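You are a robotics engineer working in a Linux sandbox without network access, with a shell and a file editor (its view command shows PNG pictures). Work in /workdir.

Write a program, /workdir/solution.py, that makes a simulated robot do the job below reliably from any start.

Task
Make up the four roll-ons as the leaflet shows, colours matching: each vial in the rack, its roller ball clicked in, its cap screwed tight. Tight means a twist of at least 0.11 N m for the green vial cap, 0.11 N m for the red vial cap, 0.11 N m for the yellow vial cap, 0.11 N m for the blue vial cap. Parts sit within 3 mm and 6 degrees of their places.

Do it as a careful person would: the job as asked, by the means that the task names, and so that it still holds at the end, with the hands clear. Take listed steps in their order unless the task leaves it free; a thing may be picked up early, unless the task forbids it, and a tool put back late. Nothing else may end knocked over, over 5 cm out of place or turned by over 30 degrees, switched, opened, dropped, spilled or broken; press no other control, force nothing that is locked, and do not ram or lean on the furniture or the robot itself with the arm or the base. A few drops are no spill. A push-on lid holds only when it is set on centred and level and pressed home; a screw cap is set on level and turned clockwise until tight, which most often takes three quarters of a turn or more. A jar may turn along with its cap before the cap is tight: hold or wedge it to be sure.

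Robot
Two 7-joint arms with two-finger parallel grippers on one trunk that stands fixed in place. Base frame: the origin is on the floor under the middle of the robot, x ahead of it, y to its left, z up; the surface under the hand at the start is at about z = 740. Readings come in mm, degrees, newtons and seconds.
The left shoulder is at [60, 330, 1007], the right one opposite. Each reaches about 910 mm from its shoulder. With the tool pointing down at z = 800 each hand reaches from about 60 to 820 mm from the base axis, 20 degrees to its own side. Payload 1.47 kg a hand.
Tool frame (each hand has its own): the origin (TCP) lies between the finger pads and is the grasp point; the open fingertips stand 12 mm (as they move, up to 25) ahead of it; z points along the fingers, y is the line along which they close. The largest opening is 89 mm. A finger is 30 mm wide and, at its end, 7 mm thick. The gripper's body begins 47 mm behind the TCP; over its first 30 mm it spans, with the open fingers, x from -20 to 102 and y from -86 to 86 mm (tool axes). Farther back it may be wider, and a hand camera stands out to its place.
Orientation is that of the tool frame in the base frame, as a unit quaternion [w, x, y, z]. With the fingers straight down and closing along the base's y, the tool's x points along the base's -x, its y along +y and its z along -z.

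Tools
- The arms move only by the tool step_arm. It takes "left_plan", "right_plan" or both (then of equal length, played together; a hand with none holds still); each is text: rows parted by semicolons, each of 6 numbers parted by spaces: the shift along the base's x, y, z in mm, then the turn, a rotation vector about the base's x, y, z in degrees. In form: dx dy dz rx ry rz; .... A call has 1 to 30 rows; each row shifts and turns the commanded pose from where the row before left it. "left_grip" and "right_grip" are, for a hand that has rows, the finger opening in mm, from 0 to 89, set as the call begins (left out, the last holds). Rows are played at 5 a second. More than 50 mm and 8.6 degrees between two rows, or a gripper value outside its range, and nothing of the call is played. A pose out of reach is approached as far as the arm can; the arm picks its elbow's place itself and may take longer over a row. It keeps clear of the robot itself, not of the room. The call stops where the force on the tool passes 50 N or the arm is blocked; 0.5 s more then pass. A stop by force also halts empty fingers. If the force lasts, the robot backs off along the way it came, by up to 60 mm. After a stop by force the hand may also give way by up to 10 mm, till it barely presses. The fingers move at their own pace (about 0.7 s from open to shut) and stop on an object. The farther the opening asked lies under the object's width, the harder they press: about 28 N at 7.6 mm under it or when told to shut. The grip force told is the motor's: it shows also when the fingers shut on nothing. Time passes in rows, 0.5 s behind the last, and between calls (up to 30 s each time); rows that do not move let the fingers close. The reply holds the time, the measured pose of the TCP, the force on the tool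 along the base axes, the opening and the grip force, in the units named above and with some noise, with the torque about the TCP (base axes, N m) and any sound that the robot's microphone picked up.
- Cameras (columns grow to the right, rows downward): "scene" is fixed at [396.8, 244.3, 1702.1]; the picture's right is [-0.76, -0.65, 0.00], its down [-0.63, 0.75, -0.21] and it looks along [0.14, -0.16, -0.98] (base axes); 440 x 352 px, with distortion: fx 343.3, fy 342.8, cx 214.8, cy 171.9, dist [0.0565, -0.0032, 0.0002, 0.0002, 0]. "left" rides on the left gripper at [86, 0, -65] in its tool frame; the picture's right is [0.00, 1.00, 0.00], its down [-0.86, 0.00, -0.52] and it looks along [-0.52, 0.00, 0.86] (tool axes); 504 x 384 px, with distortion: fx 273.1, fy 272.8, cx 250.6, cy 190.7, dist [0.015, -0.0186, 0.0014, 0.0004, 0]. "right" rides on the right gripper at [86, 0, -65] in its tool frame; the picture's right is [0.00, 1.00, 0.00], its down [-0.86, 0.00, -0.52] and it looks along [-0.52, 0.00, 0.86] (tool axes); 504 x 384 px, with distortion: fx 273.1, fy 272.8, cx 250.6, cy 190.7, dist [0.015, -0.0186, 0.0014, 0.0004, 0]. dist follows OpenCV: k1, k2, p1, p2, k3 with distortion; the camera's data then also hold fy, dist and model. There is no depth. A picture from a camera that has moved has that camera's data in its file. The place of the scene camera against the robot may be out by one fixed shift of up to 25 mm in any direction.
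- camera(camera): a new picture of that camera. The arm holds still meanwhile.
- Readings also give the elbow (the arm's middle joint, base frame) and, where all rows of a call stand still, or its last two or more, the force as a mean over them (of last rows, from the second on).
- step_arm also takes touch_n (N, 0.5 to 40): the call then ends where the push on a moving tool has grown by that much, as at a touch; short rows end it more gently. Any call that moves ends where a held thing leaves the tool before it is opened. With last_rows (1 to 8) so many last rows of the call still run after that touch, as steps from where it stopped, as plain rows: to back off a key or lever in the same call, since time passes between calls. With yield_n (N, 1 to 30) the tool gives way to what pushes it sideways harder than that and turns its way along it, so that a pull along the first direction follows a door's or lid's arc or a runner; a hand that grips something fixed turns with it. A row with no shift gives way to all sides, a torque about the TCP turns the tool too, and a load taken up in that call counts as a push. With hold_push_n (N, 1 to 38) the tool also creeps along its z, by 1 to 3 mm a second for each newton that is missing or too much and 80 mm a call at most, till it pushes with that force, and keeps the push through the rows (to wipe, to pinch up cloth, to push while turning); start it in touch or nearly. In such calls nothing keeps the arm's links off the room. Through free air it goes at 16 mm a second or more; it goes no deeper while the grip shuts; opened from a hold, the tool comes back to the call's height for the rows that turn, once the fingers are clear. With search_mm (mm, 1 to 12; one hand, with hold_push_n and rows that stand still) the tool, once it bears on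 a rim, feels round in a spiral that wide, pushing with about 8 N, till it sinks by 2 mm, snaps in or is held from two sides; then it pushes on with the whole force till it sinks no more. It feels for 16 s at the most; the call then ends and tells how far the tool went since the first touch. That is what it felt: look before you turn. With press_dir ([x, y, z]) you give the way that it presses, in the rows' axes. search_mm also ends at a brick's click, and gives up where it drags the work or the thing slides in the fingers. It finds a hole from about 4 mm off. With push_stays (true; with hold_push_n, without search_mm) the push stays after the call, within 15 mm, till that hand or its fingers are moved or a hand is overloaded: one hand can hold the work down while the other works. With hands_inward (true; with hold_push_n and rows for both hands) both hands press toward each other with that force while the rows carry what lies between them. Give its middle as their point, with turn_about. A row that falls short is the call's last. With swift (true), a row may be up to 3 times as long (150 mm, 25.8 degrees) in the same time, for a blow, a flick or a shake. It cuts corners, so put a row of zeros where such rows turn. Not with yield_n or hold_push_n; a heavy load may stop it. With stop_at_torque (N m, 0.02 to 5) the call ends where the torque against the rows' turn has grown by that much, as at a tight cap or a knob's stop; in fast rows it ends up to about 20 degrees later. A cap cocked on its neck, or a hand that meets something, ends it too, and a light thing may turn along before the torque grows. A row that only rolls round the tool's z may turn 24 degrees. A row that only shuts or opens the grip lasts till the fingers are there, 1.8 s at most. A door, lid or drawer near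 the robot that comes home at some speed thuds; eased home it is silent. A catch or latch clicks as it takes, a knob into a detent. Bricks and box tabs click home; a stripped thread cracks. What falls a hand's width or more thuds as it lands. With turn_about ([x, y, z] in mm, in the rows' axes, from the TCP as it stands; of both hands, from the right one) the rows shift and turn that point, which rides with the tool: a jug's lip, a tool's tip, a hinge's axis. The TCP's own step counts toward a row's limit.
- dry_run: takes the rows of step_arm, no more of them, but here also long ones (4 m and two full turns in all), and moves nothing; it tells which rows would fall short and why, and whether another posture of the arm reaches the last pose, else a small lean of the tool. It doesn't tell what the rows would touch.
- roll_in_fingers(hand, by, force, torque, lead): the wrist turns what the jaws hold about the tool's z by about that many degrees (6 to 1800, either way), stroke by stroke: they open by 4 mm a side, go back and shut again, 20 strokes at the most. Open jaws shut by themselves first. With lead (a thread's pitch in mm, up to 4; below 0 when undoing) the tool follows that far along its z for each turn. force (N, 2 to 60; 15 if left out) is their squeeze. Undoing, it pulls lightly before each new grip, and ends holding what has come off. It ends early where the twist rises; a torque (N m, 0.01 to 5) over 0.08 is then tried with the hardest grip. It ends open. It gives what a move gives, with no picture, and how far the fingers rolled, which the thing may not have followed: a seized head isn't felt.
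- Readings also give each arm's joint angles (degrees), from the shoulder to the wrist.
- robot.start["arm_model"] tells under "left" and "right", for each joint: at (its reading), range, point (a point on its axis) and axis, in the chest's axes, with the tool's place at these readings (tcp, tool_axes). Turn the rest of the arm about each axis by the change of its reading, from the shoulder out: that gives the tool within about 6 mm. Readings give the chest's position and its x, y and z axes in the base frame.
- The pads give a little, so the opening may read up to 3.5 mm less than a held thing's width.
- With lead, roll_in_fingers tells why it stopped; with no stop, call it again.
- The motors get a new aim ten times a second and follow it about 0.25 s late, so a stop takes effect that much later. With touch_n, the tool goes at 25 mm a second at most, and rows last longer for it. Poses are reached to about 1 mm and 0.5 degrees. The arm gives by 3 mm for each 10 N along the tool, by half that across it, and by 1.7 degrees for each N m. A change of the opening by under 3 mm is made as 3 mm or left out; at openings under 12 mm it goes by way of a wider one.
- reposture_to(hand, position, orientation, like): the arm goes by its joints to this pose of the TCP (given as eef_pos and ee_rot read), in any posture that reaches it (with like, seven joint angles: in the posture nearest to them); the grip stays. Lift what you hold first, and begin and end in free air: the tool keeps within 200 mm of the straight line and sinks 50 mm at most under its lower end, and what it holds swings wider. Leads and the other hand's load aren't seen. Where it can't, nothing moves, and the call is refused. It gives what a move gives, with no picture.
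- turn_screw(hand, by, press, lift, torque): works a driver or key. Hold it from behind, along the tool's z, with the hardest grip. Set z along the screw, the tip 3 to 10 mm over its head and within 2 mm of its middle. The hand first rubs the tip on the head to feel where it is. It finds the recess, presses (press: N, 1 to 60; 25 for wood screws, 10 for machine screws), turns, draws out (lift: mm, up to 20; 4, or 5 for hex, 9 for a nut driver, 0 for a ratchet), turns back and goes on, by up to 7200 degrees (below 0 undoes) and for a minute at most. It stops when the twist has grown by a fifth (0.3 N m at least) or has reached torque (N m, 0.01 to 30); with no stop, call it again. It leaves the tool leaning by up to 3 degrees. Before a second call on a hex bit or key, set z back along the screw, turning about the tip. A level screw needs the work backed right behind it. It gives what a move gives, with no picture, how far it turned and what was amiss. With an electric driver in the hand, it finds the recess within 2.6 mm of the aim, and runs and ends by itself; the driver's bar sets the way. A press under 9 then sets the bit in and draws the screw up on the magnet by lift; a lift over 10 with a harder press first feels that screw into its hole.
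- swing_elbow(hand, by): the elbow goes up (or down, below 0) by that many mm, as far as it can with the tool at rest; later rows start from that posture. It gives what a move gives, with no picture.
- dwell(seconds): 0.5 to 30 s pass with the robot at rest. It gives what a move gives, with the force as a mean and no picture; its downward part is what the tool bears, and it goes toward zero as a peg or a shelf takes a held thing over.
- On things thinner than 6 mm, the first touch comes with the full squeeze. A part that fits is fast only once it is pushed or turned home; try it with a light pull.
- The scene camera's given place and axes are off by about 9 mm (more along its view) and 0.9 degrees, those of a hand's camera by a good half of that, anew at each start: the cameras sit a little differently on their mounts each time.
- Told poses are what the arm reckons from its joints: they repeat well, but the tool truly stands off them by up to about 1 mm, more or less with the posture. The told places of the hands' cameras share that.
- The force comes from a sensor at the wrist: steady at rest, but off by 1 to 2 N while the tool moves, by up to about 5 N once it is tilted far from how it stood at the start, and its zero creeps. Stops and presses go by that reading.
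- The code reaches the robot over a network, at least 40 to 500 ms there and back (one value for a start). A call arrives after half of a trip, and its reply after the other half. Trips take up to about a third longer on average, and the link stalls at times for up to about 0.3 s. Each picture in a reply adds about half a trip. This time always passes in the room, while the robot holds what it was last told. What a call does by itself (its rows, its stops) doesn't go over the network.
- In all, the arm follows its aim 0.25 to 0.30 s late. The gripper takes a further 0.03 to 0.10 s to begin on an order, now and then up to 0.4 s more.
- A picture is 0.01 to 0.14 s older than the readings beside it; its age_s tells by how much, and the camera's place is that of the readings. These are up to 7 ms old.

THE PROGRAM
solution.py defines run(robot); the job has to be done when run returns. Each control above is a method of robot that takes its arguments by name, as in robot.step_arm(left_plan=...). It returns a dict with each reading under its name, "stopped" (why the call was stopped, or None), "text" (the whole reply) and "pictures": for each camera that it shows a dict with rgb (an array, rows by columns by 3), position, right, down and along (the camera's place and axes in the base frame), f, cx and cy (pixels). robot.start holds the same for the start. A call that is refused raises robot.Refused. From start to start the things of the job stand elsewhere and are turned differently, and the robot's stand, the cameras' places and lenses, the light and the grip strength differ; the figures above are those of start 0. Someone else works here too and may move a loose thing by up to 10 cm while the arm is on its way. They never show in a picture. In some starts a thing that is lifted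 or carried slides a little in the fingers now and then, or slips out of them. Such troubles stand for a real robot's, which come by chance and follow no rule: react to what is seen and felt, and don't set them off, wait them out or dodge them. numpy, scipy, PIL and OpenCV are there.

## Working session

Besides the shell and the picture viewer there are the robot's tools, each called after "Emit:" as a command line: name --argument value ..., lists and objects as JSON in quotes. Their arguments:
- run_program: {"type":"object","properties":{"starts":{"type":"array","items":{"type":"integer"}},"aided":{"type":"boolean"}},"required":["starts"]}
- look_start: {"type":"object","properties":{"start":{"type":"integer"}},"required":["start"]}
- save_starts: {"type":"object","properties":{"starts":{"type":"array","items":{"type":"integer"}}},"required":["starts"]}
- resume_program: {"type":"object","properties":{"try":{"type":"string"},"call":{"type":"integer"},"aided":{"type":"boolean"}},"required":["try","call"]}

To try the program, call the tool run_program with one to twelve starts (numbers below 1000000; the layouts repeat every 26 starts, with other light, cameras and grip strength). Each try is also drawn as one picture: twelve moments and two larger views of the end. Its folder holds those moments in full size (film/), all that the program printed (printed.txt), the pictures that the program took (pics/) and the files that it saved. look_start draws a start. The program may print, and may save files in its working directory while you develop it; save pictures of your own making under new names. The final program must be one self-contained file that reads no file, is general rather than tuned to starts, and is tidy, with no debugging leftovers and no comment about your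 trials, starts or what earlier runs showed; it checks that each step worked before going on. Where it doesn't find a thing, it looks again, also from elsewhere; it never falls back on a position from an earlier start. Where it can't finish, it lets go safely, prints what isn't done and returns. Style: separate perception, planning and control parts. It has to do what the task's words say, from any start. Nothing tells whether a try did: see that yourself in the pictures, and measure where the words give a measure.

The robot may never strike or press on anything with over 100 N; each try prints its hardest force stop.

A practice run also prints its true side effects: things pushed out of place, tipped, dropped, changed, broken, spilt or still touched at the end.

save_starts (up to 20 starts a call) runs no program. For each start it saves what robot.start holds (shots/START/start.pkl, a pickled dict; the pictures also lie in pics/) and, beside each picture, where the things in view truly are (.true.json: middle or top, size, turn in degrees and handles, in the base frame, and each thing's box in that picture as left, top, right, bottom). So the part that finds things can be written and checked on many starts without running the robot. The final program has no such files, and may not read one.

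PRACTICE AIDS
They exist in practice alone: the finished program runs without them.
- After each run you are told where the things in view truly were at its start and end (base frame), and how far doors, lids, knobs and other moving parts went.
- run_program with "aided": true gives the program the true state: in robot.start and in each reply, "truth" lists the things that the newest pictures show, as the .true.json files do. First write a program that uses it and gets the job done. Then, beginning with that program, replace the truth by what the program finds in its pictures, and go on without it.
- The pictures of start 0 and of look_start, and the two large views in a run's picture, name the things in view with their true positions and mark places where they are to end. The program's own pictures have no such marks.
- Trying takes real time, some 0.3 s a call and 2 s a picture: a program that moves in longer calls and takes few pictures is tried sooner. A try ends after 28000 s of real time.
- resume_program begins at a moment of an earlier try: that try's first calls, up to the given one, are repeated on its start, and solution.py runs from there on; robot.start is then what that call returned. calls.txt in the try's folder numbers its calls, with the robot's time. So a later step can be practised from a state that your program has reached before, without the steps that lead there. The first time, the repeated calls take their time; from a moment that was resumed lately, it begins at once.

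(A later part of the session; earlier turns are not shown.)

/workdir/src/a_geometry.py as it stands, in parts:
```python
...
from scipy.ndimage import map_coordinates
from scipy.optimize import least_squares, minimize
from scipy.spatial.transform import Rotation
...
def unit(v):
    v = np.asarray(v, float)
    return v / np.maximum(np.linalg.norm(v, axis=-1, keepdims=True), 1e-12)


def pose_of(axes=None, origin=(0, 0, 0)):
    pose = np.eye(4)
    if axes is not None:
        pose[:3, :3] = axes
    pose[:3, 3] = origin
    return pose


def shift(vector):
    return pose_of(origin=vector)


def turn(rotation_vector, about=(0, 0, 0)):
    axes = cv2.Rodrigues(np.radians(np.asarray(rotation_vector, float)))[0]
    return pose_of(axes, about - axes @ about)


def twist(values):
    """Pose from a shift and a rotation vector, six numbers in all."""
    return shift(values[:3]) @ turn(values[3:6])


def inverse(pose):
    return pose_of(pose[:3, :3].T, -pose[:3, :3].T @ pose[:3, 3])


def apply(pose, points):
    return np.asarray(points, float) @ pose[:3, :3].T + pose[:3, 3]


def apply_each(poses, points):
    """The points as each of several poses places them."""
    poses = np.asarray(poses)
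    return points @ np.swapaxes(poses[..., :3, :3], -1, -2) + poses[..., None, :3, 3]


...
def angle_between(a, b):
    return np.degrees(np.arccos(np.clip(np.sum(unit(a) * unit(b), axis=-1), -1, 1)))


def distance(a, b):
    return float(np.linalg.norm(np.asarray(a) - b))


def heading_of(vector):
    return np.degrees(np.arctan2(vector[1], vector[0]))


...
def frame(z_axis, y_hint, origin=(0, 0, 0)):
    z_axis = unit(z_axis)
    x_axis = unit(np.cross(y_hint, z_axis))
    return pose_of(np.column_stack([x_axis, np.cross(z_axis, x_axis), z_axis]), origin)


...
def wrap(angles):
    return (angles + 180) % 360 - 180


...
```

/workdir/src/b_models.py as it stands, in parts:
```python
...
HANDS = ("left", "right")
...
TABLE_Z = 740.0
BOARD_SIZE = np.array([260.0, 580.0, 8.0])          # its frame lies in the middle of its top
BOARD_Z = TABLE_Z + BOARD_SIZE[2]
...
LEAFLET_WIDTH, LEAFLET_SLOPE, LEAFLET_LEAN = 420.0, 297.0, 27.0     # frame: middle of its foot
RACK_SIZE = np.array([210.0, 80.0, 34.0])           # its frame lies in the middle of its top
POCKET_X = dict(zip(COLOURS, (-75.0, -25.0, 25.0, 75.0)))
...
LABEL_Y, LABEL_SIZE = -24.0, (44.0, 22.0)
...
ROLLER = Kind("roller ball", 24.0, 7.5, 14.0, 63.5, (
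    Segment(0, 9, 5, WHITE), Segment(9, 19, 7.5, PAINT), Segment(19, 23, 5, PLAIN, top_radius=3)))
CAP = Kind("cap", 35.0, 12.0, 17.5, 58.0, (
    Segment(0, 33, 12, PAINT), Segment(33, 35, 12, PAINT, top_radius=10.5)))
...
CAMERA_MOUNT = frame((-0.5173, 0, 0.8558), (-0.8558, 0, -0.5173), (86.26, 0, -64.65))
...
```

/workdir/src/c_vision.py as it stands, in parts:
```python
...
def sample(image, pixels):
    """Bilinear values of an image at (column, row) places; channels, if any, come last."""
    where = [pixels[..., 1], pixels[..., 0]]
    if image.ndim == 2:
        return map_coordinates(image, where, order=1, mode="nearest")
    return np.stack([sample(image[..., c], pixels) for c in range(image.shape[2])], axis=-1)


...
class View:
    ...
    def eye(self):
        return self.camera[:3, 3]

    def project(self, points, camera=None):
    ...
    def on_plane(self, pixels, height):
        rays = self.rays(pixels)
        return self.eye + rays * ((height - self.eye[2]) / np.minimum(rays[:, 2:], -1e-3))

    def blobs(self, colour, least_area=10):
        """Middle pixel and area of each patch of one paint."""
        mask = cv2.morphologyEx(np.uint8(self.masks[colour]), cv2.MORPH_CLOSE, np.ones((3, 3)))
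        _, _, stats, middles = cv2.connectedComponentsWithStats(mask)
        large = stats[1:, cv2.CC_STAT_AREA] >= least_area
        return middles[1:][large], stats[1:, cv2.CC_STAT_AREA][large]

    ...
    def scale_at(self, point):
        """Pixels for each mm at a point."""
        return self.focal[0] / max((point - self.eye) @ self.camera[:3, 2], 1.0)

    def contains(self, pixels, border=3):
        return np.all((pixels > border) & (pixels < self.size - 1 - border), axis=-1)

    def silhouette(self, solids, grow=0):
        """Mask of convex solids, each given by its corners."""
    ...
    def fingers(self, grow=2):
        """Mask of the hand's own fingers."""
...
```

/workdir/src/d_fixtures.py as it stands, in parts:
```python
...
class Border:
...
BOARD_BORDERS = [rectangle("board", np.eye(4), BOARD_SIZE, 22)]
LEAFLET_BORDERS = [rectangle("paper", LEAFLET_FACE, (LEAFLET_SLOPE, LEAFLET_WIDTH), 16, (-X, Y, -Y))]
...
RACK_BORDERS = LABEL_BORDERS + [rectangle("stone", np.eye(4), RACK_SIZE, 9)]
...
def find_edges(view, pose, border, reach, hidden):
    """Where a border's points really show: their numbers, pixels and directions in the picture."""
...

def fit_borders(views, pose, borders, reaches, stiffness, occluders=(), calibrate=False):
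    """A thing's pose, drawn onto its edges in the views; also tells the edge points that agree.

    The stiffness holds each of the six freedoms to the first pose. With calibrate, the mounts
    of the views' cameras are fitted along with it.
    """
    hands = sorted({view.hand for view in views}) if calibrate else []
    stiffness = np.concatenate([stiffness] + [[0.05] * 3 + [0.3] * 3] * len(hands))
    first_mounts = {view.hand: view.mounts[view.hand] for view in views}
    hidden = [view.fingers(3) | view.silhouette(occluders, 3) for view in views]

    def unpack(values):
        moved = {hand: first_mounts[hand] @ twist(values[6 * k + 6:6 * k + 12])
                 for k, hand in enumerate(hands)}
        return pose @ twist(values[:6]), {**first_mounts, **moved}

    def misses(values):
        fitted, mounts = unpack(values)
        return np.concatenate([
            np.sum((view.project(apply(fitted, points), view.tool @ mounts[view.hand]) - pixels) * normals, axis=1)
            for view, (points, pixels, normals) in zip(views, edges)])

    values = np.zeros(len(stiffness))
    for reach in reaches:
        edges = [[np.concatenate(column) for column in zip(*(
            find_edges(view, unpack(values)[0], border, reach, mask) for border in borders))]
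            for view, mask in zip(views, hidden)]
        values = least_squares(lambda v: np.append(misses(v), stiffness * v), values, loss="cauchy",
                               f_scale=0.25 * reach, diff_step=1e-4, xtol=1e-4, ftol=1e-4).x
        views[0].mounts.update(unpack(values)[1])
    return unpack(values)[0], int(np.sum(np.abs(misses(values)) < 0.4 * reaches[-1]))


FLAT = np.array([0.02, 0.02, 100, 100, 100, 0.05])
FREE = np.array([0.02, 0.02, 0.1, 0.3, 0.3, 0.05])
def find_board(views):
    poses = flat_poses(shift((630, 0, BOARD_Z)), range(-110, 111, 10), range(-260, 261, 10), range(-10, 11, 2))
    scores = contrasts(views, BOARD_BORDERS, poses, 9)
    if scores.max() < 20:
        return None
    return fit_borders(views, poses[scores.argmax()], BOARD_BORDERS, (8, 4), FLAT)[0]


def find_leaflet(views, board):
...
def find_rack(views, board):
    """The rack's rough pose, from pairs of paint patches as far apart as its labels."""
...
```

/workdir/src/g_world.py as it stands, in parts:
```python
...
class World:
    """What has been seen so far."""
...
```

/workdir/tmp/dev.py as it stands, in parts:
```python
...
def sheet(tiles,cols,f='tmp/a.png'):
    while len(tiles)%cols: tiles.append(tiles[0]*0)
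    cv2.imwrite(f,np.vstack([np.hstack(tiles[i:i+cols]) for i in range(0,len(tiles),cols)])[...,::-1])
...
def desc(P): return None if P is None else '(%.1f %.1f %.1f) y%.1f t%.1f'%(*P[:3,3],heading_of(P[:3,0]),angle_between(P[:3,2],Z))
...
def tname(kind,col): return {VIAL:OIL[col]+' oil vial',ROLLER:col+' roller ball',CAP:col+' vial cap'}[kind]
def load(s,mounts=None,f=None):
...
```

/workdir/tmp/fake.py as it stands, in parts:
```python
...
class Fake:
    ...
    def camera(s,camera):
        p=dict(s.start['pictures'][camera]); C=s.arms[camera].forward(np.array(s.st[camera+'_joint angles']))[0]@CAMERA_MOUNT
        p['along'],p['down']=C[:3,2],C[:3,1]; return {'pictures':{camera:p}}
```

```bash
cd /workdir && cat > tmp/t.py <<'E'
exec(open('/workdir/tmp/dev.py').read())
np.set_printoptions(precision=1)
old=mkview
def mk2(p,h,last,mounts):
    v=old(p,h,last,mounts); v.tool=frame(p['along'],p['down'],p['position'])@inverse(CAMERA_MOUNT); return v
def mk3(p,h,last,mounts):
    v=old(p,h,last,mounts); v.tool=pose_of(Rotation.from_quat(np.roll(last[h+'_ee_rot'],-1)).as_matrix(),last[h+'_eef_pos']); return v
R=[]
for s in range(26):
    if s==9: continue
    row=[]
    for mkview in (old,mk2,mk3):
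        st,views,mounts,T=load(s)
        board=find_board(views[:2]); rack=find_rack(views[:2],board)
        cal=views[2:7]+views[10:15]
        rack,n=fit_borders(cal,rack,RACK_BORDERS,(12,8,4,2,2),FREE,calibrate=True)
        t=T['vial rack']; c=apply(rack,(0,0,-17))-t['centre']
        per=[fit_borders(vs,rack,RACK_BORDERS,(2,2),FREE)[0] for vs in (cal[:2],cal[2:4],cal[5:7],cal[7:9])]
        row.append([n,*c,np.mean([distance(p[:3,3],rack[:3,3]) for p in per])])
    R.append(row)
R=np.array(R); np.set_printoptions(precision=2)
print(R.mean(0)); print(R.std(0))
E
python3 tmp/t.py
```

```text
[[1506.16   -0.17    0.16    0.38    0.53]
 [1476.16   -0.22    0.28    0.21    0.62]
 [1508.28   -0.17    0.15    0.3     0.52]]
[[145.08   0.44   0.37   0.86   0.23]
 [146.88   0.47   0.47   0.78   0.3 ]
 [133.5    0.49   0.4    0.87   0.18]]
```

```bash
cd /workdir && cat >> tmp/dev.py <<'E'
def draw_borders(v,things,S=1.0,crop=None):
    im=cv2.resize(np.uint8(255*(v.rgb/255)**.7),None,fx=S,fy=S,interpolation=cv2.INTER_CUBIC)
    for pose,borders in things:
        for b in borders:
            for p in (v.project(apply(pose,b.points))+.5)*S-.5: cv2.circle(im,np.int32(p*16),12,(0,255,255),-1,cv2.LINE_AA,4)
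    return im
E
cat > tmp/t.py <<'E'
exec(open('/workdir/tmp/dev.py').read())
st,views,mounts,T=load(9)
board=find_board(views[:2]); rack=find_rack(views[:2],board); print(desc(rack),T['vial rack'])
cal=views[2:7]+views[10:15]
t=[draw_borders(v,[(rack,RACK_BORDERS)],.6) for v in cal]
st,views,mounts,T=load(15)
board=find_board(views[:2]); rack=find_rack(views[:2],board)
cal=views[2:7]+views[10:15]
rack,n=fit_borders(cal,rack,RACK_BORDERS,(12,8,4,2,2),FREE,calibrate=True)
t+=[draw_borders(v,[(rack,RACK_BORDERS),(board,BOARD_BORDERS)],.6) for v in cal]
sheet(t,5)
E
python3 tmp/t.py
```

```text
(585.7 -105.6 782.0) y93.3 t0.0 {'name': 'vial rack', 'centre': [571.0, -112.0, 765.0], 'size': [210.0, 80.0, 34.0], 'yaw': 94.0, 'tilt': 0, 'foot_top_z': [748.0, 782.0]}
```

View /workdir/tmp/a.png

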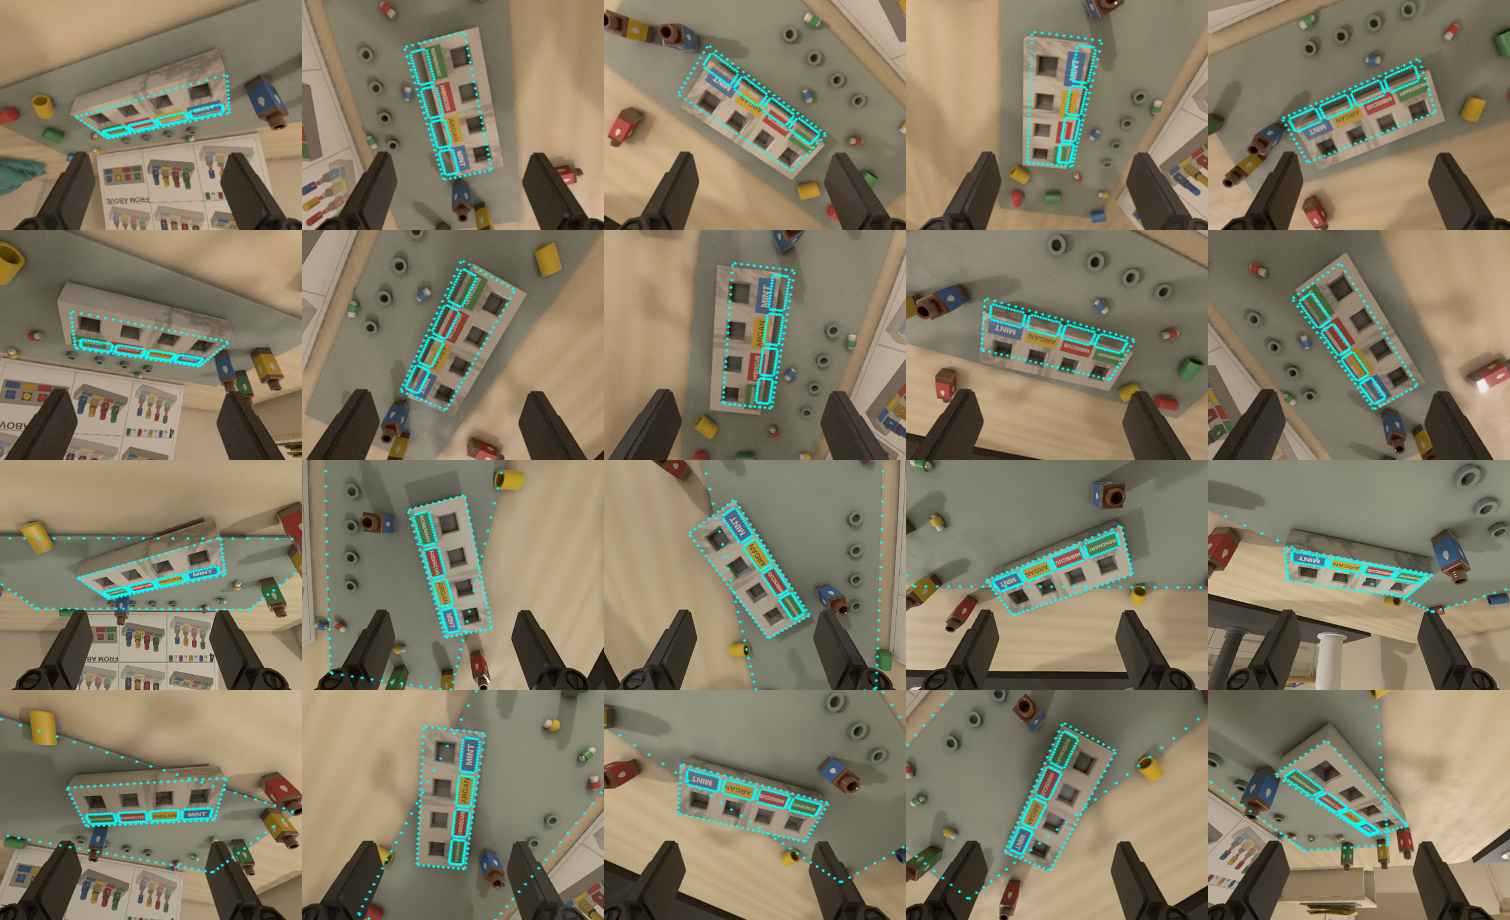

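```bash
cd /workdir && python3 - <<'E'
import re
s=open('src/d_fixtures.py').read()
s=s.replace('''def fit_borders(views, pose, borders, reaches, stiffness, occluders=(), calibrate=False):
    """A thing's pose, drawn onto its edges in the views; also tells the edge points that agree.

    The stiffness holds each of the six freedoms to the first pose. With calibrate, the mounts
    of the views' cameras are fitted along with it.
    """''','''def fit_borders(views, pose, borders, reaches, stiffness, occluders=(), calibrate=False, seeds=None):
    """A thing's pose, drawn onto its edges in the views; also tells the edge points that agree.

    The stiffness holds each of the six freedoms to the first pose. With calibrate, the mounts
    of the views' cameras are fitted along with it. Seeds are poses that suit one view each.
    """''')
s=s.replace('''    for reach in reaches:
        edges = [[np.concatenate(column) for column in zip(*(
            find_edges(view, unpack(values)[0], border, reach, mask) for border in borders))]
            for view, mask in zip(views, hidden)]
''','''    seeds = seeds or [pose] * len(views)
    for reach in reaches:
        edges = [[np.concatenate(column) for column in zip(*(
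            find_edges(view, seed, border, reach, mask) for border in borders))]
            for view, seed, mask in zip(views, seeds, hidden)]
''')
s=s.replace('''        views[0].mounts.update(unpack(values)[1])
''','''        views[0].mounts.update(unpack(values)[1])
        seeds = [unpack(values)[0]] * len(views)
''')
s+='''

def ground(board, points):
    """The height of the board or table under points."""
    on_board = np.all(np.abs(apply(inverse(board), points)[..., :2]) < BOARD_SIZE[:2] / 2, axis=-1)
    return np.where(on_board, BOARD_Z, TABLE_Z)


def calibrate(views, board):
    """Fits the cameras' mounts to views of the rack, and tells the rack's pose; None if it fails."""
    found = [(view, seed) for view in views for seed in [find_rack([view], board)] if seed is not None]
    if any(sum(view.hand == hand for view, _ in found) < 3 for hand in HANDS):
        return None
    usable, seeds = map(list, zip(*found))
    rack = fit_borders(usable, seeds[0], RACK_BORDERS, (6, 6), FREE, calibrate=True, seeds=seeds)[0]
    rack = fit_borders(views, rack, RACK_BORDERS, (4, 2), FREE, calibrate=True)[0]
    underside = apply(rack, [RACK_SIZE * (x, y, -1) for x in np.linspace(-0.5, 0.5, 43) for y in np.linspace(-0.5, 0.5, 17)])
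    gaps = underside[:, 2] - ground(board, underside)
    flat = angle_between(rack[:3, 2], Z) < 0.5
    rack = shift(-(np.median(gaps[gaps < gaps.min() + 3]) if flat else gaps.min() + 0.3) * Z) @ rack
    rack, agreeing = fit_borders(views, rack, RACK_BORDERS, (4, 2, 2), FREE * (1, 1, 1000, 1, 1, 1), calibrate=True)
    return rack if agreeing > 70 * len(views) else None
'''
open('src/d_fixtures.py','w').write(s)
E
cat > tmp/t.py <<'E'
exec(open('/workdir/tmp/dev.py').read())
out={}
for s in range(26):
    st,views,mounts,T=load(s); t0=time.time()
    board=find_board(views[:2])
    cal=views[2:7]+views[10:15]
    rack=calibrate(cal,board)
    board=fit_borders(views[:18],board,BOARD_BORDERS,(14,8,4),FLAT)[0]
    rack=calibrate(cal,board)
    leaf=find_leaflet(views[:2],board); leaf2=fit_borders(views[:18],leaf,LEAFLET_BORDERS,(8,4),FLAT)[0]
    t=T['vial rack']; c=apply(rack,(0,0,-17))
    per=[fit_borders(vs,rack,RACK_BORDERS,(2,2),FREE) for vs in (cal[:5],cal[5:],cal[:2],cal[2:4],cal[5:7],cal[7:9])]
    L=T['roll-on leaflet']
    print(s,per[0][1]+per[1][1],c-t['centre'],'%.1f %.1f/%d'%(wrap(heading_of(rack[:3,0])-t['yaw']),angle_between(rack[:3,2],Z),t['tilt']),np.array([distance(p[0][:3,3],rack[:3,3]) for p in per]),(board[:3,3]-T['roll-on kit board']['centre'])[:2],*[np.r_[apply(inverse(l),L['centre'])[:2],wrap(heading_of(l[:3,0])-90-L['yaw'])] for l in (leaf,leaf2)],'%.1fs'%(time.time()-t0))
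    out[s]=(mounts,rack,board,leaf2)
pickle.dump(out,open('tmp/cal.pkl','wb'))
E
python3 tmp/t.py
```

```text
0 1562 [-0.1 -0.2 -0.4] -0.3 1.0/1 [0.  0.1 0.3 0.3 0.1 0.5] [0.  0.3] [88.7  0.2  0.2] [93.3 -0.3  0.2] 2.5s
1 1553 [-0.5  0.2  0.2] -1.2 0.9/1 [0.1 0.2 0.3 0.3 0.5 0.3] [-0.5 -0. ] [90.9  4.7 -0.7] [94.8  4.3 -0.6] 2.6s
2 1689 [ 0.1  0.3 -0. ] -0.1 0.1/0 [0.1 0.2 0.4 0.2 0.2 0.6] [0.1 0.6] [89.8  2.5  0.2] [92.8 -0.  -0.2] 2.5s
3 1614 [0.  0.3 0. ] 0.1 0.1/0 [0.4 0.5 0.3 0.5 0.4 1.1] [-0.7  0.9] [88.8  8.7  0.3] [96.2 -1.9  0.2] 2.6s
4 1592 [-0.1  0.3 -0.6] -0.1 0.9/1 [0.2 0.3 0.6 0.2 0.3 0.7] [ 0.2 -0.6] [88.4  0.3 -0.1] [91.9 -1.5  0.8] 2.6s
5 1612 [-0.1 -0.5  0. ] -0.1 0.3/0 [0.2 0.2 0.2 0.1 0.2 0.4] [-0.1 -0.6] [90.2  0.7  0.2] [96.6 -0.1  0.2] 2.6s
6 1507 [-0.2 -0.1  1.7] 1.7 0.9/1 [0.4 0.7 0.4 0.5 1.2 1.5] [-0.7 -0. ] [100.4  -8.3   1.7] [98.7 -5.5  1.1] 2.6s
7 1679 [-0.6  0.4  0. ] -0.4 0.3/0 [0.5 0.2 0.7 0.5 0.3 0.1] [-0.4  0.1] [91.4  1.2  0.8] [92.2  0.1  0.2] 2.6s
8 1430 [0.2 0.4 1.5] 0.6 1.7/1 [0.8 0.3 1.3 0.3 0.5 1. ] [-0.2  0.5] [94. -2.  0.] [96.8 -2.6  0.5] 2.6s
9 1787 [-0.2  0.5  0. ] -1.0 0.2/0 [0.3 0.5 0.4 0.5 0.4 0.7] [-1.5  0.2] [94.4  8.5 -0.8] [95.6  6.9 -0.7] 2.5s
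10 1295 [-0.2 -0.6  2.1] -0.0 1.5/1 [0.4 1.  1.3 0.8 0.5 1.9] [-1.1  0.5] [91.4 -0.8  0.3] [97.6 -0.2 -0.2] 2.6s
11 1746 [-0.1 -0.1  0. ] 0.6 0.3/0 [0.3 0.3 0.6 0.3 0.2 0.8] [-0.1  1.1] [89.  -4.6 -0.2] [91.8 -5.5 -0. ] 2.5s
12 1497 [0.3 0.4 0. ] -0.0 0.1/0 [0.9 0.2 1.8 1.  0.3 0.2] [-0.2  0.7] [90.5  1.5 -0.1] [94.1  1.3  0.8] 2.5s
13 1495 [-1.5  0.5  1.8] 0.6 0.9/1 [0.7 0.4 1.  0.4 0.6 1. ] [-0.9  1.3] [92.  -3.6 -0.1] [93.2 -3.7 -0.1] 2.4s
14 1378 [-0.4  0.7  1.3] -1.1 8.2/8 [0.4 0.3 0.6 0.5 0.5 0.6] [-0.7  0.7] [94.1  4.5 -0.5] [95.3  1.9 -0.1] 2.5s
15 1506 [ 0.4 -0.6  2.8] -0.3 0.2/0 [0.5 1.4 0.8 0.5 0.9 2.2] [0.  0.8] [88.2  4.2 -0.1] [96.1  3.7 -0.6] 2.6s
16 1613 [-0.1 -0.3 -0.5] -0.3 0.8/1 [0.5 0.5 0.7 0.5 0.3 0.6] [-0.4  0.3] [91.1  1.5 -0. ] [93.8  0.9 -0.7] 2.5s
17 1501 [-0.9  0.4  0. ] 0.2 0.3/0 [0.2 0.3 0.2 1.  0.3 0.3] [-0.7  0.7] [90.2 -1.9  0.9] [95.5 -1.4  0.2] 2.5s
18 1723 [-0.3  0.9 -0. ] 0.0 0.1/0 [0.6 0.2 1.3 0.5 0.3 0.7] [-0.9  0.2] [89.8  0.4  0.4] [94.3  1.3  0.1] 2.3s
19 1600 [-0.1  0.6  0. ] -0.4 0.1/0 [0.1 0.2 0.2 0.2 0.2 0.3] [-0.1 -0.1] [92.4  3.9  1.7] [93.5  2.4 -0.3] 2.3s
20 1736 [-0.1  0.2  0.5] 0.0 0.3/0 [0.1 0.1 0.3 0.1 0.1 0.2] [-0.5  0.3] [92.2  0.5 -0.7] [93.4  0.3 -0.3] 2.4s
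21 1328 [-0.1  0.4  2.4] -1.7 4.3/4 [0.3 0.8 0.5 0.8 0.9 1. ] [ 1.2 -1.4] [83.8 14.2 -1.9] [91.   6.2 -0.2] 2.4s
22 1548 [0.8 0.1 1.6] 0.6 1.3/1 [0.6 0.9 0.8 0.4 1.  0.7] [0.6 0.4] [93.8 -2.5  0.5] [92.4 -1.8 -0.2] 2.3s
23 1358 [-0.6  0.4  1.7] -0.0 1.2/1 [0.4 0.4 0.5 1.3 1.2 0.3] [-0.8  0.4] [91.1  0.8  0.1] [96.3 -1.6  0.2] 2.3s
24 1658 [-0.3 -0.  -0. ] -0.7 0.0/0 [0.3 0.4 0.1 0.3 0.3 0.6] [-0.2  0.6] [90.1  7.3 -0.4] [91.   2.2 -0.4] 2.3s
25 1578 [ 0.1  0.6 -0.1] -1.3 0.8/0 [0.3 0.5 0.3 0.3 1.6 0.6] [1.5 0.6] [86.6  9.8  0.2] [91.5  8.   0. ] 2.5s
```

```bash
cd /workdir && cat > src/d_fixtures.py <<'E'


# ======================================================================================
# Perception: board, leaflet and rack, and the cameras' mounts, from straight edges
# ======================================================================================

@dataclass
class Border:
    """Points on the edges of one flat surface, in the frame of the thing that has it."""
    tone: str
    points: np.ndarray
    outward: np.ndarray
    along: np.ndarray


@dataclass(eq=False)
class Fixture:
    """A large thing's borders, and how stiffly a fit holds each of its six freedoms."""
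    borders: list
    stiffness: tuple


def rectangle(tone, pose, size, spacing, sides=(X, -X, Y, -Y)):
    points, outward = [], []
    for side in sides:
        along, half = np.cross(Z, side), np.append(size[:2], 0) / 2
        reach = np.abs(along) @ half - 3
        for offset in np.linspace(-reach, reach, int(2 * reach / spacing) + 2):
            points.append(side * half + offset * along)
            outward.append(side)
    axes = pose[:3, :3].T
    return Border(tone, apply(pose, points), outward @ axes, np.cross(Z, outward) @ axes)


LEAFLET_FACE = turn((LEAFLET_LEAN - 90) * Y) @ shift(LEAFLET_SLOPE / 2 * X)
LABELS = [rectangle(colour, shift((x, LABEL_Y, 0)), LABEL_SIZE, 4) for colour, x in POCKET_X.items()]
LYING_FLAT = (0.02, 0.02, 300, 300, 300, 0.05)
BOARD = Fixture([rectangle("board", np.eye(4), BOARD_SIZE, 12)], LYING_FLAT)
LEAFLET = Fixture([rectangle("paper", LEAFLET_FACE, (LEAFLET_SLOPE, LEAFLET_WIDTH), 16, (-X, Y, -Y))], LYING_FLAT)
RACK = Fixture(LABELS + [rectangle("stone", np.eye(4), RACK_SIZE, 9)], (0.02, 0.02, 0.1, 0.3, 0.3, 0.05))
MOUNT_STIFFNESS = (0.05, 0.05, 0.05, 0.3, 0.3, 0.3)


def look_up(image, pixels):
    columns, rows = np.moveaxis(np.int32(np.clip(pixels + 0.5, 0, np.array(image.shape[::-1]) - 1)), -1, 0)
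    return image[rows, columns]


def contrasts(views, borders, poses, reach):
    """For each pose, how many points of the borders show their step in tone."""
    total = np.zeros(len(poses))
    for view, border in itertools.product(views, borders):
        tone = view.tone(border.tone)
        foreign = view.fingers(4) | (view.painted & (border.tone not in COLOURS))
        step, valid = 0, True
        for sign in (1, -1):
            points = border.points - sign * reach * border.outward
            pixels = view.project(apply_each(poses, points))
            step = step + sign * look_up(tone, pixels)
            valid = valid & view.contains(pixels) & ~look_up(foreign, pixels)
        total += np.sum(np.clip(step, -0.7, 0.7) / 0.7 * valid, axis=1)
    return total


def flat_poses(around, xs, ys, turns):
    return np.array([around @ shift((x, y, 0)) @ spin for spin in (turn(t * Z) for t in turns)
                     for x in xs for y in ys])


def find_edges(view, pose, border, reach, hidden):
    """A border's points that show, with their pixels and the edge's normals in the picture."""
    points, outward = apply(pose, border.points), border.outward @ pose[:3, :3].T
    pixels = view.project(points)
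    tangents = view.project(apply(pose, border.points + border.along)) - pixels
    normals = unit(tangents[:, ::-1] * (1, -1))
    normals *= np.sign(np.sum(normals * (view.project(points + outward) - pixels), axis=1))[:, None]
    far_side = np.sum((view.eye - points) * outward, axis=1) < 0
    fine = reach <= 2

    def profiles(image, offsets):
        return sample(image, pixels[:, None] + offsets[..., None] * normals[:, None])

    if border.tone == "stone":
        found, valid = np.zeros(len(points)), far_side & fine
    else:
        offsets = np.arange(-reach, reach + 0.1, 0.5)
        falls = -np.gradient(profiles(view.tone(border.tone), offsets[None]), axis=1)
        falls *= np.exp(-0.5 * (offsets / reach) ** 2)
        found, valid = offsets[falls.argmax(axis=1)], falls.max(axis=1) > 0.04
    if fine:
        offsets = np.linspace(-2, 2, 17)
        for _ in range(3):
            colours = profiles(view.rgb, found[:, None] + offsets)
            step = colours[:, :1] - colours[:, -1:]
            inside = np.sum((colours - colours[:, -1:]) * step, axis=2) / (np.sum(step ** 2, axis=2) + 1e-6)
            found = found + np.clip(np.trapezoid(inside, offsets, axis=1) - 2, -1, 1)
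        valid &= np.linalg.norm(step[:, 0], axis=1) > 0.2 * np.linalg.norm(colours[:, 0], axis=1)
        valid &= far_side | (border.tone != "board")        # a near edge merges with the side below it
    pixels = pixels + found[:, None] * normals
    valid &= view.contains(pixels, 4) & ~look_up(hidden, pixels) & ((points - view.eye) @ view.camera[:3, 2] > 40)
    return border.points[valid], pixels[valid], normals[valid]


def fit_fixtures(views, poses, reaches, occluders=(), calibrate=False, seeds=None):
    """Poses of fixtures, drawn onto their edges in the views, and how many edge points agree.

    Edges are sought within each of the reaches (in pixels) in turn, at first around the seeds
    if there are any: poses that suit one view each. With calibrate, the mounts of the views'
    cameras are fitted too.
    """
    mounts = views[0].mounts
    first = {**poses, **(mounts if calibrate else {})}
    stiffness = np.concatenate([MOUNT_STIFFNESS if key in HANDS else key.stiffness for key in first])
    hidden = [view.fingers(3) | view.silhouette(occluders, 3) for view in views]

    def unpack(values):
        return {**mounts, **{key: first[key] @ twist(six) for key, six in zip(first, values.reshape(-1, 6))}}

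    def misses(values):
        state = unpack(values)
        return np.concatenate([
            np.sum((view.project(apply(state[fixture], points), view.tool @ state[view.hand]) - pixels) * normals, axis=1)
            for fixture, view, (points, pixels, normals) in edges])

    values = np.zeros(len(stiffness))
    seeds = seeds or [poses] * len(views)
    for reach in reaches:
        edges = [(fixture, view, [np.concatenate(column) for column in zip(*(
            find_edges(view, seed[fixture], border, reach, mask) for border in fixture.borders))])
            for fixture in poses for view, seed, mask in zip(views, seeds, hidden)]
        miss = misses(values)
        slopes = np.column_stack([misses(values + 0.01 * step) - miss for step in np.eye(len(values))]) / 0.01
        for scale in reach * np.array([2, 1, 0.5, 0.35, 0.25, 0.25]):
            weighted = slopes.T / (1 + (miss / scale) ** 2)
            values = values - np.linalg.solve(weighted @ slopes + np.diag(stiffness ** 2),
                                              weighted @ miss + stiffness ** 2 * values)
            miss = misses(values)
        state = unpack(values)
        mounts.update({hand: state[hand] for hand in HANDS})
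        seeds = [state] * len(views)
    return {fixture: state[fixture] for fixture in poses}, int(np.sum(np.abs(miss) < 0.4 * reaches[-1]))


def fit_fixture(views, fixture, pose, reaches, occluders=()):
    poses, agreeing = fit_fixtures(views, {fixture: pose}, reaches, occluders)
    return poses[fixture], agreeing


def find_board(views):
    poses = flat_poses(shift((630, 0, BOARD_Z)), range(-110, 111, 10), range(-260, 261, 10), range(-10, 11, 2))
    scores = contrasts(views, BOARD.borders, poses, 9)
    return fit_fixture(views, BOARD, poses[scores.argmax()], (8, 4))[0] if scores.max() > 35 else None


def find_leaflet(views, board):
    behind = board @ shift((BOARD_SIZE[0] / 2, 0, -BOARD_SIZE[2]))
    poses = flat_poses(behind, range(5, 80, 5), range(-130, 131, 5), range(-8, 9, 2))
    scores = contrasts(views, LEAFLET.borders, poses, 5)
    return fit_fixture(views, LEAFLET, poses[scores.argmax()], (8, 4, 3))[0] if scores.max() > 15 else None


def find_rack(views, board):
    """The rack's rough pose, from pairs of paint patches as far apart as its labels."""
    poses = []
    for view in views:
        seeds = [(POCKET_X[colour], view.on_plane(pixel, BOARD_Z + RACK_SIZE[2])[0])
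                 for colour in COLOURS for pixel in view.blobs(colour, 40)[0]]
        seeds = [seed for seed in seeds if apply(inverse(board), seed[1])[0] < BOARD_SIZE[0] / 2 + 15]
        for (x1, first), (x2, second) in itertools.combinations(seeds, 2):
            if x2 > x1 and abs(distance(first, second) / (x2 - x1) - 1) < 0.2:
                poses.append(shift((first + second) / 2) @ turn(heading_of(second - first) * Z)
                             @ shift((-(x1 + x2) / 2, -LABEL_Y, 0)))
    if not poses:
        return None
    scores = np.max([contrasts([view], LABELS, np.array(poses), 4) for view in views], axis=0)
    return poses[scores.argmax()] if scores.max() > 0.4 * sum(len(label.points) for label in LABELS) else None


def calibrate(views, board):
    """Fits the cameras' mounts to views of rack and board; tells the poses of these two, or None."""
    found = [(view, {RACK: rack}) for view in views for rack in [find_rack([view], board)] if rack is not None]
    if any(sum(view.hand == hand for view, _ in found) < 3 for hand in HANDS):
        return None
    usable, seeds = map(list, zip(*found))
    typical = min(seeds, key=lambda a: sum(distance(a[RACK], b[RACK]) for b in seeds))
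    poses = fit_fixtures(usable, typical, (6, 5), calibrate=True, seeds=seeds)[0]
    poses[BOARD] = fit_fixture(views, BOARD, board, (16, 8))[0]
    poses, agreeing = fit_fixtures(views, poses, (6, 4, 2, 2), calibrate=True)
    return poses if agreeing > 70 * len(usable) else None
E
sed -i 's/^from scipy.optimize import least_squares, minimize/from scipy.optimize import minimize/' src/a_geometry.py
cat > tmp/t.py <<'E'
exec(open('/workdir/tmp/dev.py').read())
out={}
for s in range(26):
    st,views,mounts,T=load(s); t0=time.time()
    board=find_board(views[:2])
    cal=views[2:7]+views[10:15]
    P=calibrate(views[:18],board); rack,board=P[RACK],P[BOARD]
    leaf2=find_leaflet(views[:2]+views[7:10]+views[15:18],board)
    t=T['vial rack']; c=apply(rack,(0,0,-17))
    per=[fit_fixture(vs,RACK,rack,(2,2)) for vs in (cal[:5],cal[5:],cal[:2],cal[2:4],cal[5:7],cal[7:9])]
    L=T['roll-on leaflet']; B=T['roll-on kit board']
    print(s,per[0][1]+per[1][1],c-t['centre'],'%.1f %.1f/%d'%(wrap(heading_of(rack[:3,0])-t['yaw']),angle_between(rack[:3,2],Z),t['tilt']),np.array([distance(p[0][:3,3],rack[:3,3]) for p in per]),np.r_[(board[:3,3]-B['centre'])[:2],wrap(heading_of(board[:3,0])-90-B['yaw'])],*[np.r_[apply(inverse(l),L['centre'])[:2],wrap(heading_of(l[:3,0])-90-L['yaw'])] for l in (leaf2,)],'%.1fs'%(time.time()-t0))
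    out[s]=(mounts,rack,board,leaf2)
pickle.dump(out,open('tmp/cal.pkl','wb'))
print(L)
E
python3 tmp/t.py
```

```text
0 1551 [-0.1 -0.2  0.2] -0.4 1.0/1 [0.1 0.1 0.4 0.2 0.2 0.6] [ 0.2 -0.6 -0.1] [94.4  1.   0.1] 2.9s
1 1538 [-0.5  0.2  0.5] -0.6 1.0/1 [0.1 0.3 0.3 0.2 0.5 0.4] [-0.2 -0.4 -0. ] [96.3  0.5 -0.1] 2.7s
2 1681 [0.  0.3 0.6] 0.0 0.0/0 [0.1 0.2 0.4 0.2 0.2 0.8] [0.2 0.5 0.1] [96.2 -0.6  0.1] 2.7s
3 1639 [-0.2  0.4  1. ] -0.5 0.1/0 [0.4 0.6 0.4 0.5 0.5 0.9] [-0.4  0.9 -0.5] [95.5  0.2 -0.2] 2.7s
4 1583 [0.  0.3 0. ] -0.1 0.9/1 [0.3 0.3 0.6 0.2 0.5 0.6] [0.7 0.5 0.1] [95.3  0.6  0.1] 2.8s
5 1612 [-0.1 -0.5  0.7] -0.2 0.3/0 [0.1 0.4 0.2 0.2 0.2 0.6] [-0.1 -1.5 -0.4] [96.4  1.2  0.2] 2.9s
6 1535 [-0.2 -0.2  0.5] 0.4 1.2/1 [0.2 0.5 0.3 0.4 0.7 0.8] [0.1 0.3 0.3] [95.4  0.9  0.4] 3.0s
7 1686 [-0.6  0.3  0.8] -0.4 0.1/0 [0.3 0.3 0.4 0.2 0.2 0.3] [-0.4 -0.2 -0.4] [93.8 -0.1  0.1] 2.8s
8 1546 [0.1 0.2 0.4] 0.2 1.3/1 [0.5 0.4 1.1 0.4 0.4 1.1] [0.4 1.  0.1] [96.4  0.4  0.4] 2.8s
9 1810 [-0.2  0.3  0.9] 0.0 0.2/0 [0.4 0.5 0.5 0.5 0.5 0.3] [ 0.1 -0.5  0.1] [94.5 -0.3  0. ] 2.7s
10 1441 [-0.3 -0.2  1. ] -0.2 1.6/1 [0.6 0.9 1.5 0.6 0.4 1.1] [-0.5  0.3 -0.1] [97.4 -0.2  0.2] 2.8s
11 1754 [-0.  -0.2  0.8] -0.1 0.3/0 [0.3 0.3 0.3 0.4 0.4 0.5] [ 0.1  0.4 -0.1] [96.9  0.5 -0.5] 2.8s
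12 1537 [0.2 0.3 0.8] 0.1 0.1/0 [0.8 0.3 1.3 1.1 0.4 0.3] [ 0.1  0.9 -0.3] [95.6 -0.6  0.2] 2.7s
13 1605 [-1.5  0.7  1.4] 0.3 0.9/1 [1.2 0.4 1.  1.3 0.4 0.9] [-0.6  0.6 -0.4] [94.4 -1.2 -0.6] 2.8s
14 1371 [-0.6  0.6  0.5] -0.4 7.9/8 [0.4 0.3 0.5 0.7 0.3 0.7] [-0.1  1.   0.1] [96.9 -1.2 -0.1] 2.7s
15 1578 [ 0.4 -0.4  1.5] 0.1 0.2/0 [0.6 1.4 0.9 0.5 1.  1.8] [ 0.2 -0.1 -0. ] [94.6  0.4 -0.2] 2.8s
16 1602 [-0.3 -0.4  0.4] -0.2 1.0/1 [0.4 0.9 0.6 0.5 0.5 0.9] [-0.5  0.  -0.1] [96.7 -0.1 -0. ] 2.8s
17 1498 [-0.9  0.4  0.7] -0.0 0.2/0 [0.3 0.2 0.1 1.  0.3 0.2] [-0.6  0.3  0.1] [96.9  0.1  0.5] 2.7s
18 1706 [-0.2  1.   0.4] 0.5 0.0/0 [0.7 0.3 0.9 0.6 0.5 0.7] [-0.   0.5  0.5] [95.9  0.4  0.2] 2.7s
19 1601 [-0.1  0.6  0.5] -0.2 0.0/0 [0.2 0.2 0.3 0.2 0.2 0.4] [-0.2  0.5 -0.2] [94.8  1.8 -0.3] 2.7s
20 1736 [-0.1  0.2  0.6] 0.0 0.2/0 [0.1 0.  0.3 0.1 0.2 0.2] [0.1 0.3 0. ] [93.8  0.2 -0. ] 2.8s
21 1374 [-0.1  0.6  1.2] 0.2 4.0/4 [0.7 0.6 0.9 0.8 0.6 0.7] [ 0.5  1.1 -0.4] [94.4 -0.9  0.3] 2.7s
22 1624 [ 0.7 -0.2  0.1] -0.0 0.9/1 [0.5 0.8 0.6 0.5 0.9 0.9] [0.7 1.  0.3] [95.9  0.6 -0.2] 2.7s
23 1399 [-0.4  0.4  0.6] -0.6 1.1/1 [0.4 0.7 0.6 0.6 1.2 0.5] [-0.5  0.5 -0.2] [96.8  0.7  0. ] 2.7s
24 1641 [-0.3 -0.   0.6] -0.2 0.1/0 [0.3 0.7 0.2 0.4 0.3 0.7] [-0.2  0.7 -0.3] [95.8  0.3  0.3] 2.8s
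25 1564 [0.3 0.6 0.3] 0.0 0.5/0 [0.3 0.6 0.6 0.4 1.5 0.6] [0.4 1.  0.1] [94.7 -0.7  0.2] 2.9s
{'name': 'roll-on leaflet', 'centre': [923.0, -140.0, 873.0], 'size': [420.0, 193.0, 265.0], 'yaw': -90.0, 'tilt': 0, 'foot_top_z': [740.0, 1005.0]}
```

```bash
cd /workdir && sed -i 's/shift((x, LABEL_Y, 0)), LABEL_SIZE, 4)/shift((x, LABEL_Y, 0.4)), LABEL_SIZE, 4)/' src/d_fixtures.py
cat >> tmp/dev.py <<'E'
def loadcal(s):
    mounts,rack,board,leaf=pickle.load(open('tmp/cal.pkl','rb'))[s]
    st,views,mounts,T=load(s,mounts); w=World(); w.rack,w.board,w.leaflet=rack,board,leaf
    return st,views,w,T
def crop(v,p,mm=24,size=96):
    c=v.project(p); k=size/(2*mm*v.scale_at(p))
    M=np.array([[k,0,size/2-k*c[0]],[0,k,size/2-k*c[1]]])
    return np.uint8(255*(np.clip(cv2.warpAffine(v.rgb,M,(size,size),flags=cv2.INTER_CUBIC),0,255)/255)**.7)
E
cat > tmp/t.py <<'E'
exec(open('/workdir/tmp/dev.py').read())
t=[]
for s in (0,3,6,7,9,12,15,18,21,22,25):
    st,views,w,T=loadcal(s)
    for kind in (ROLLER,CAP):
        for c in COLOURS:
            p=w.parts[kind,c]; vs=[v for v in views if v.mark==str(p)]
            t+=[crop(v,np.array(T[tname(kind,c)]['centre']),17 if kind is ROLLER else 26) for v in vs]
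sheet(t,16)
E
python3 tmp/t.py
```

```text
(no output)
```

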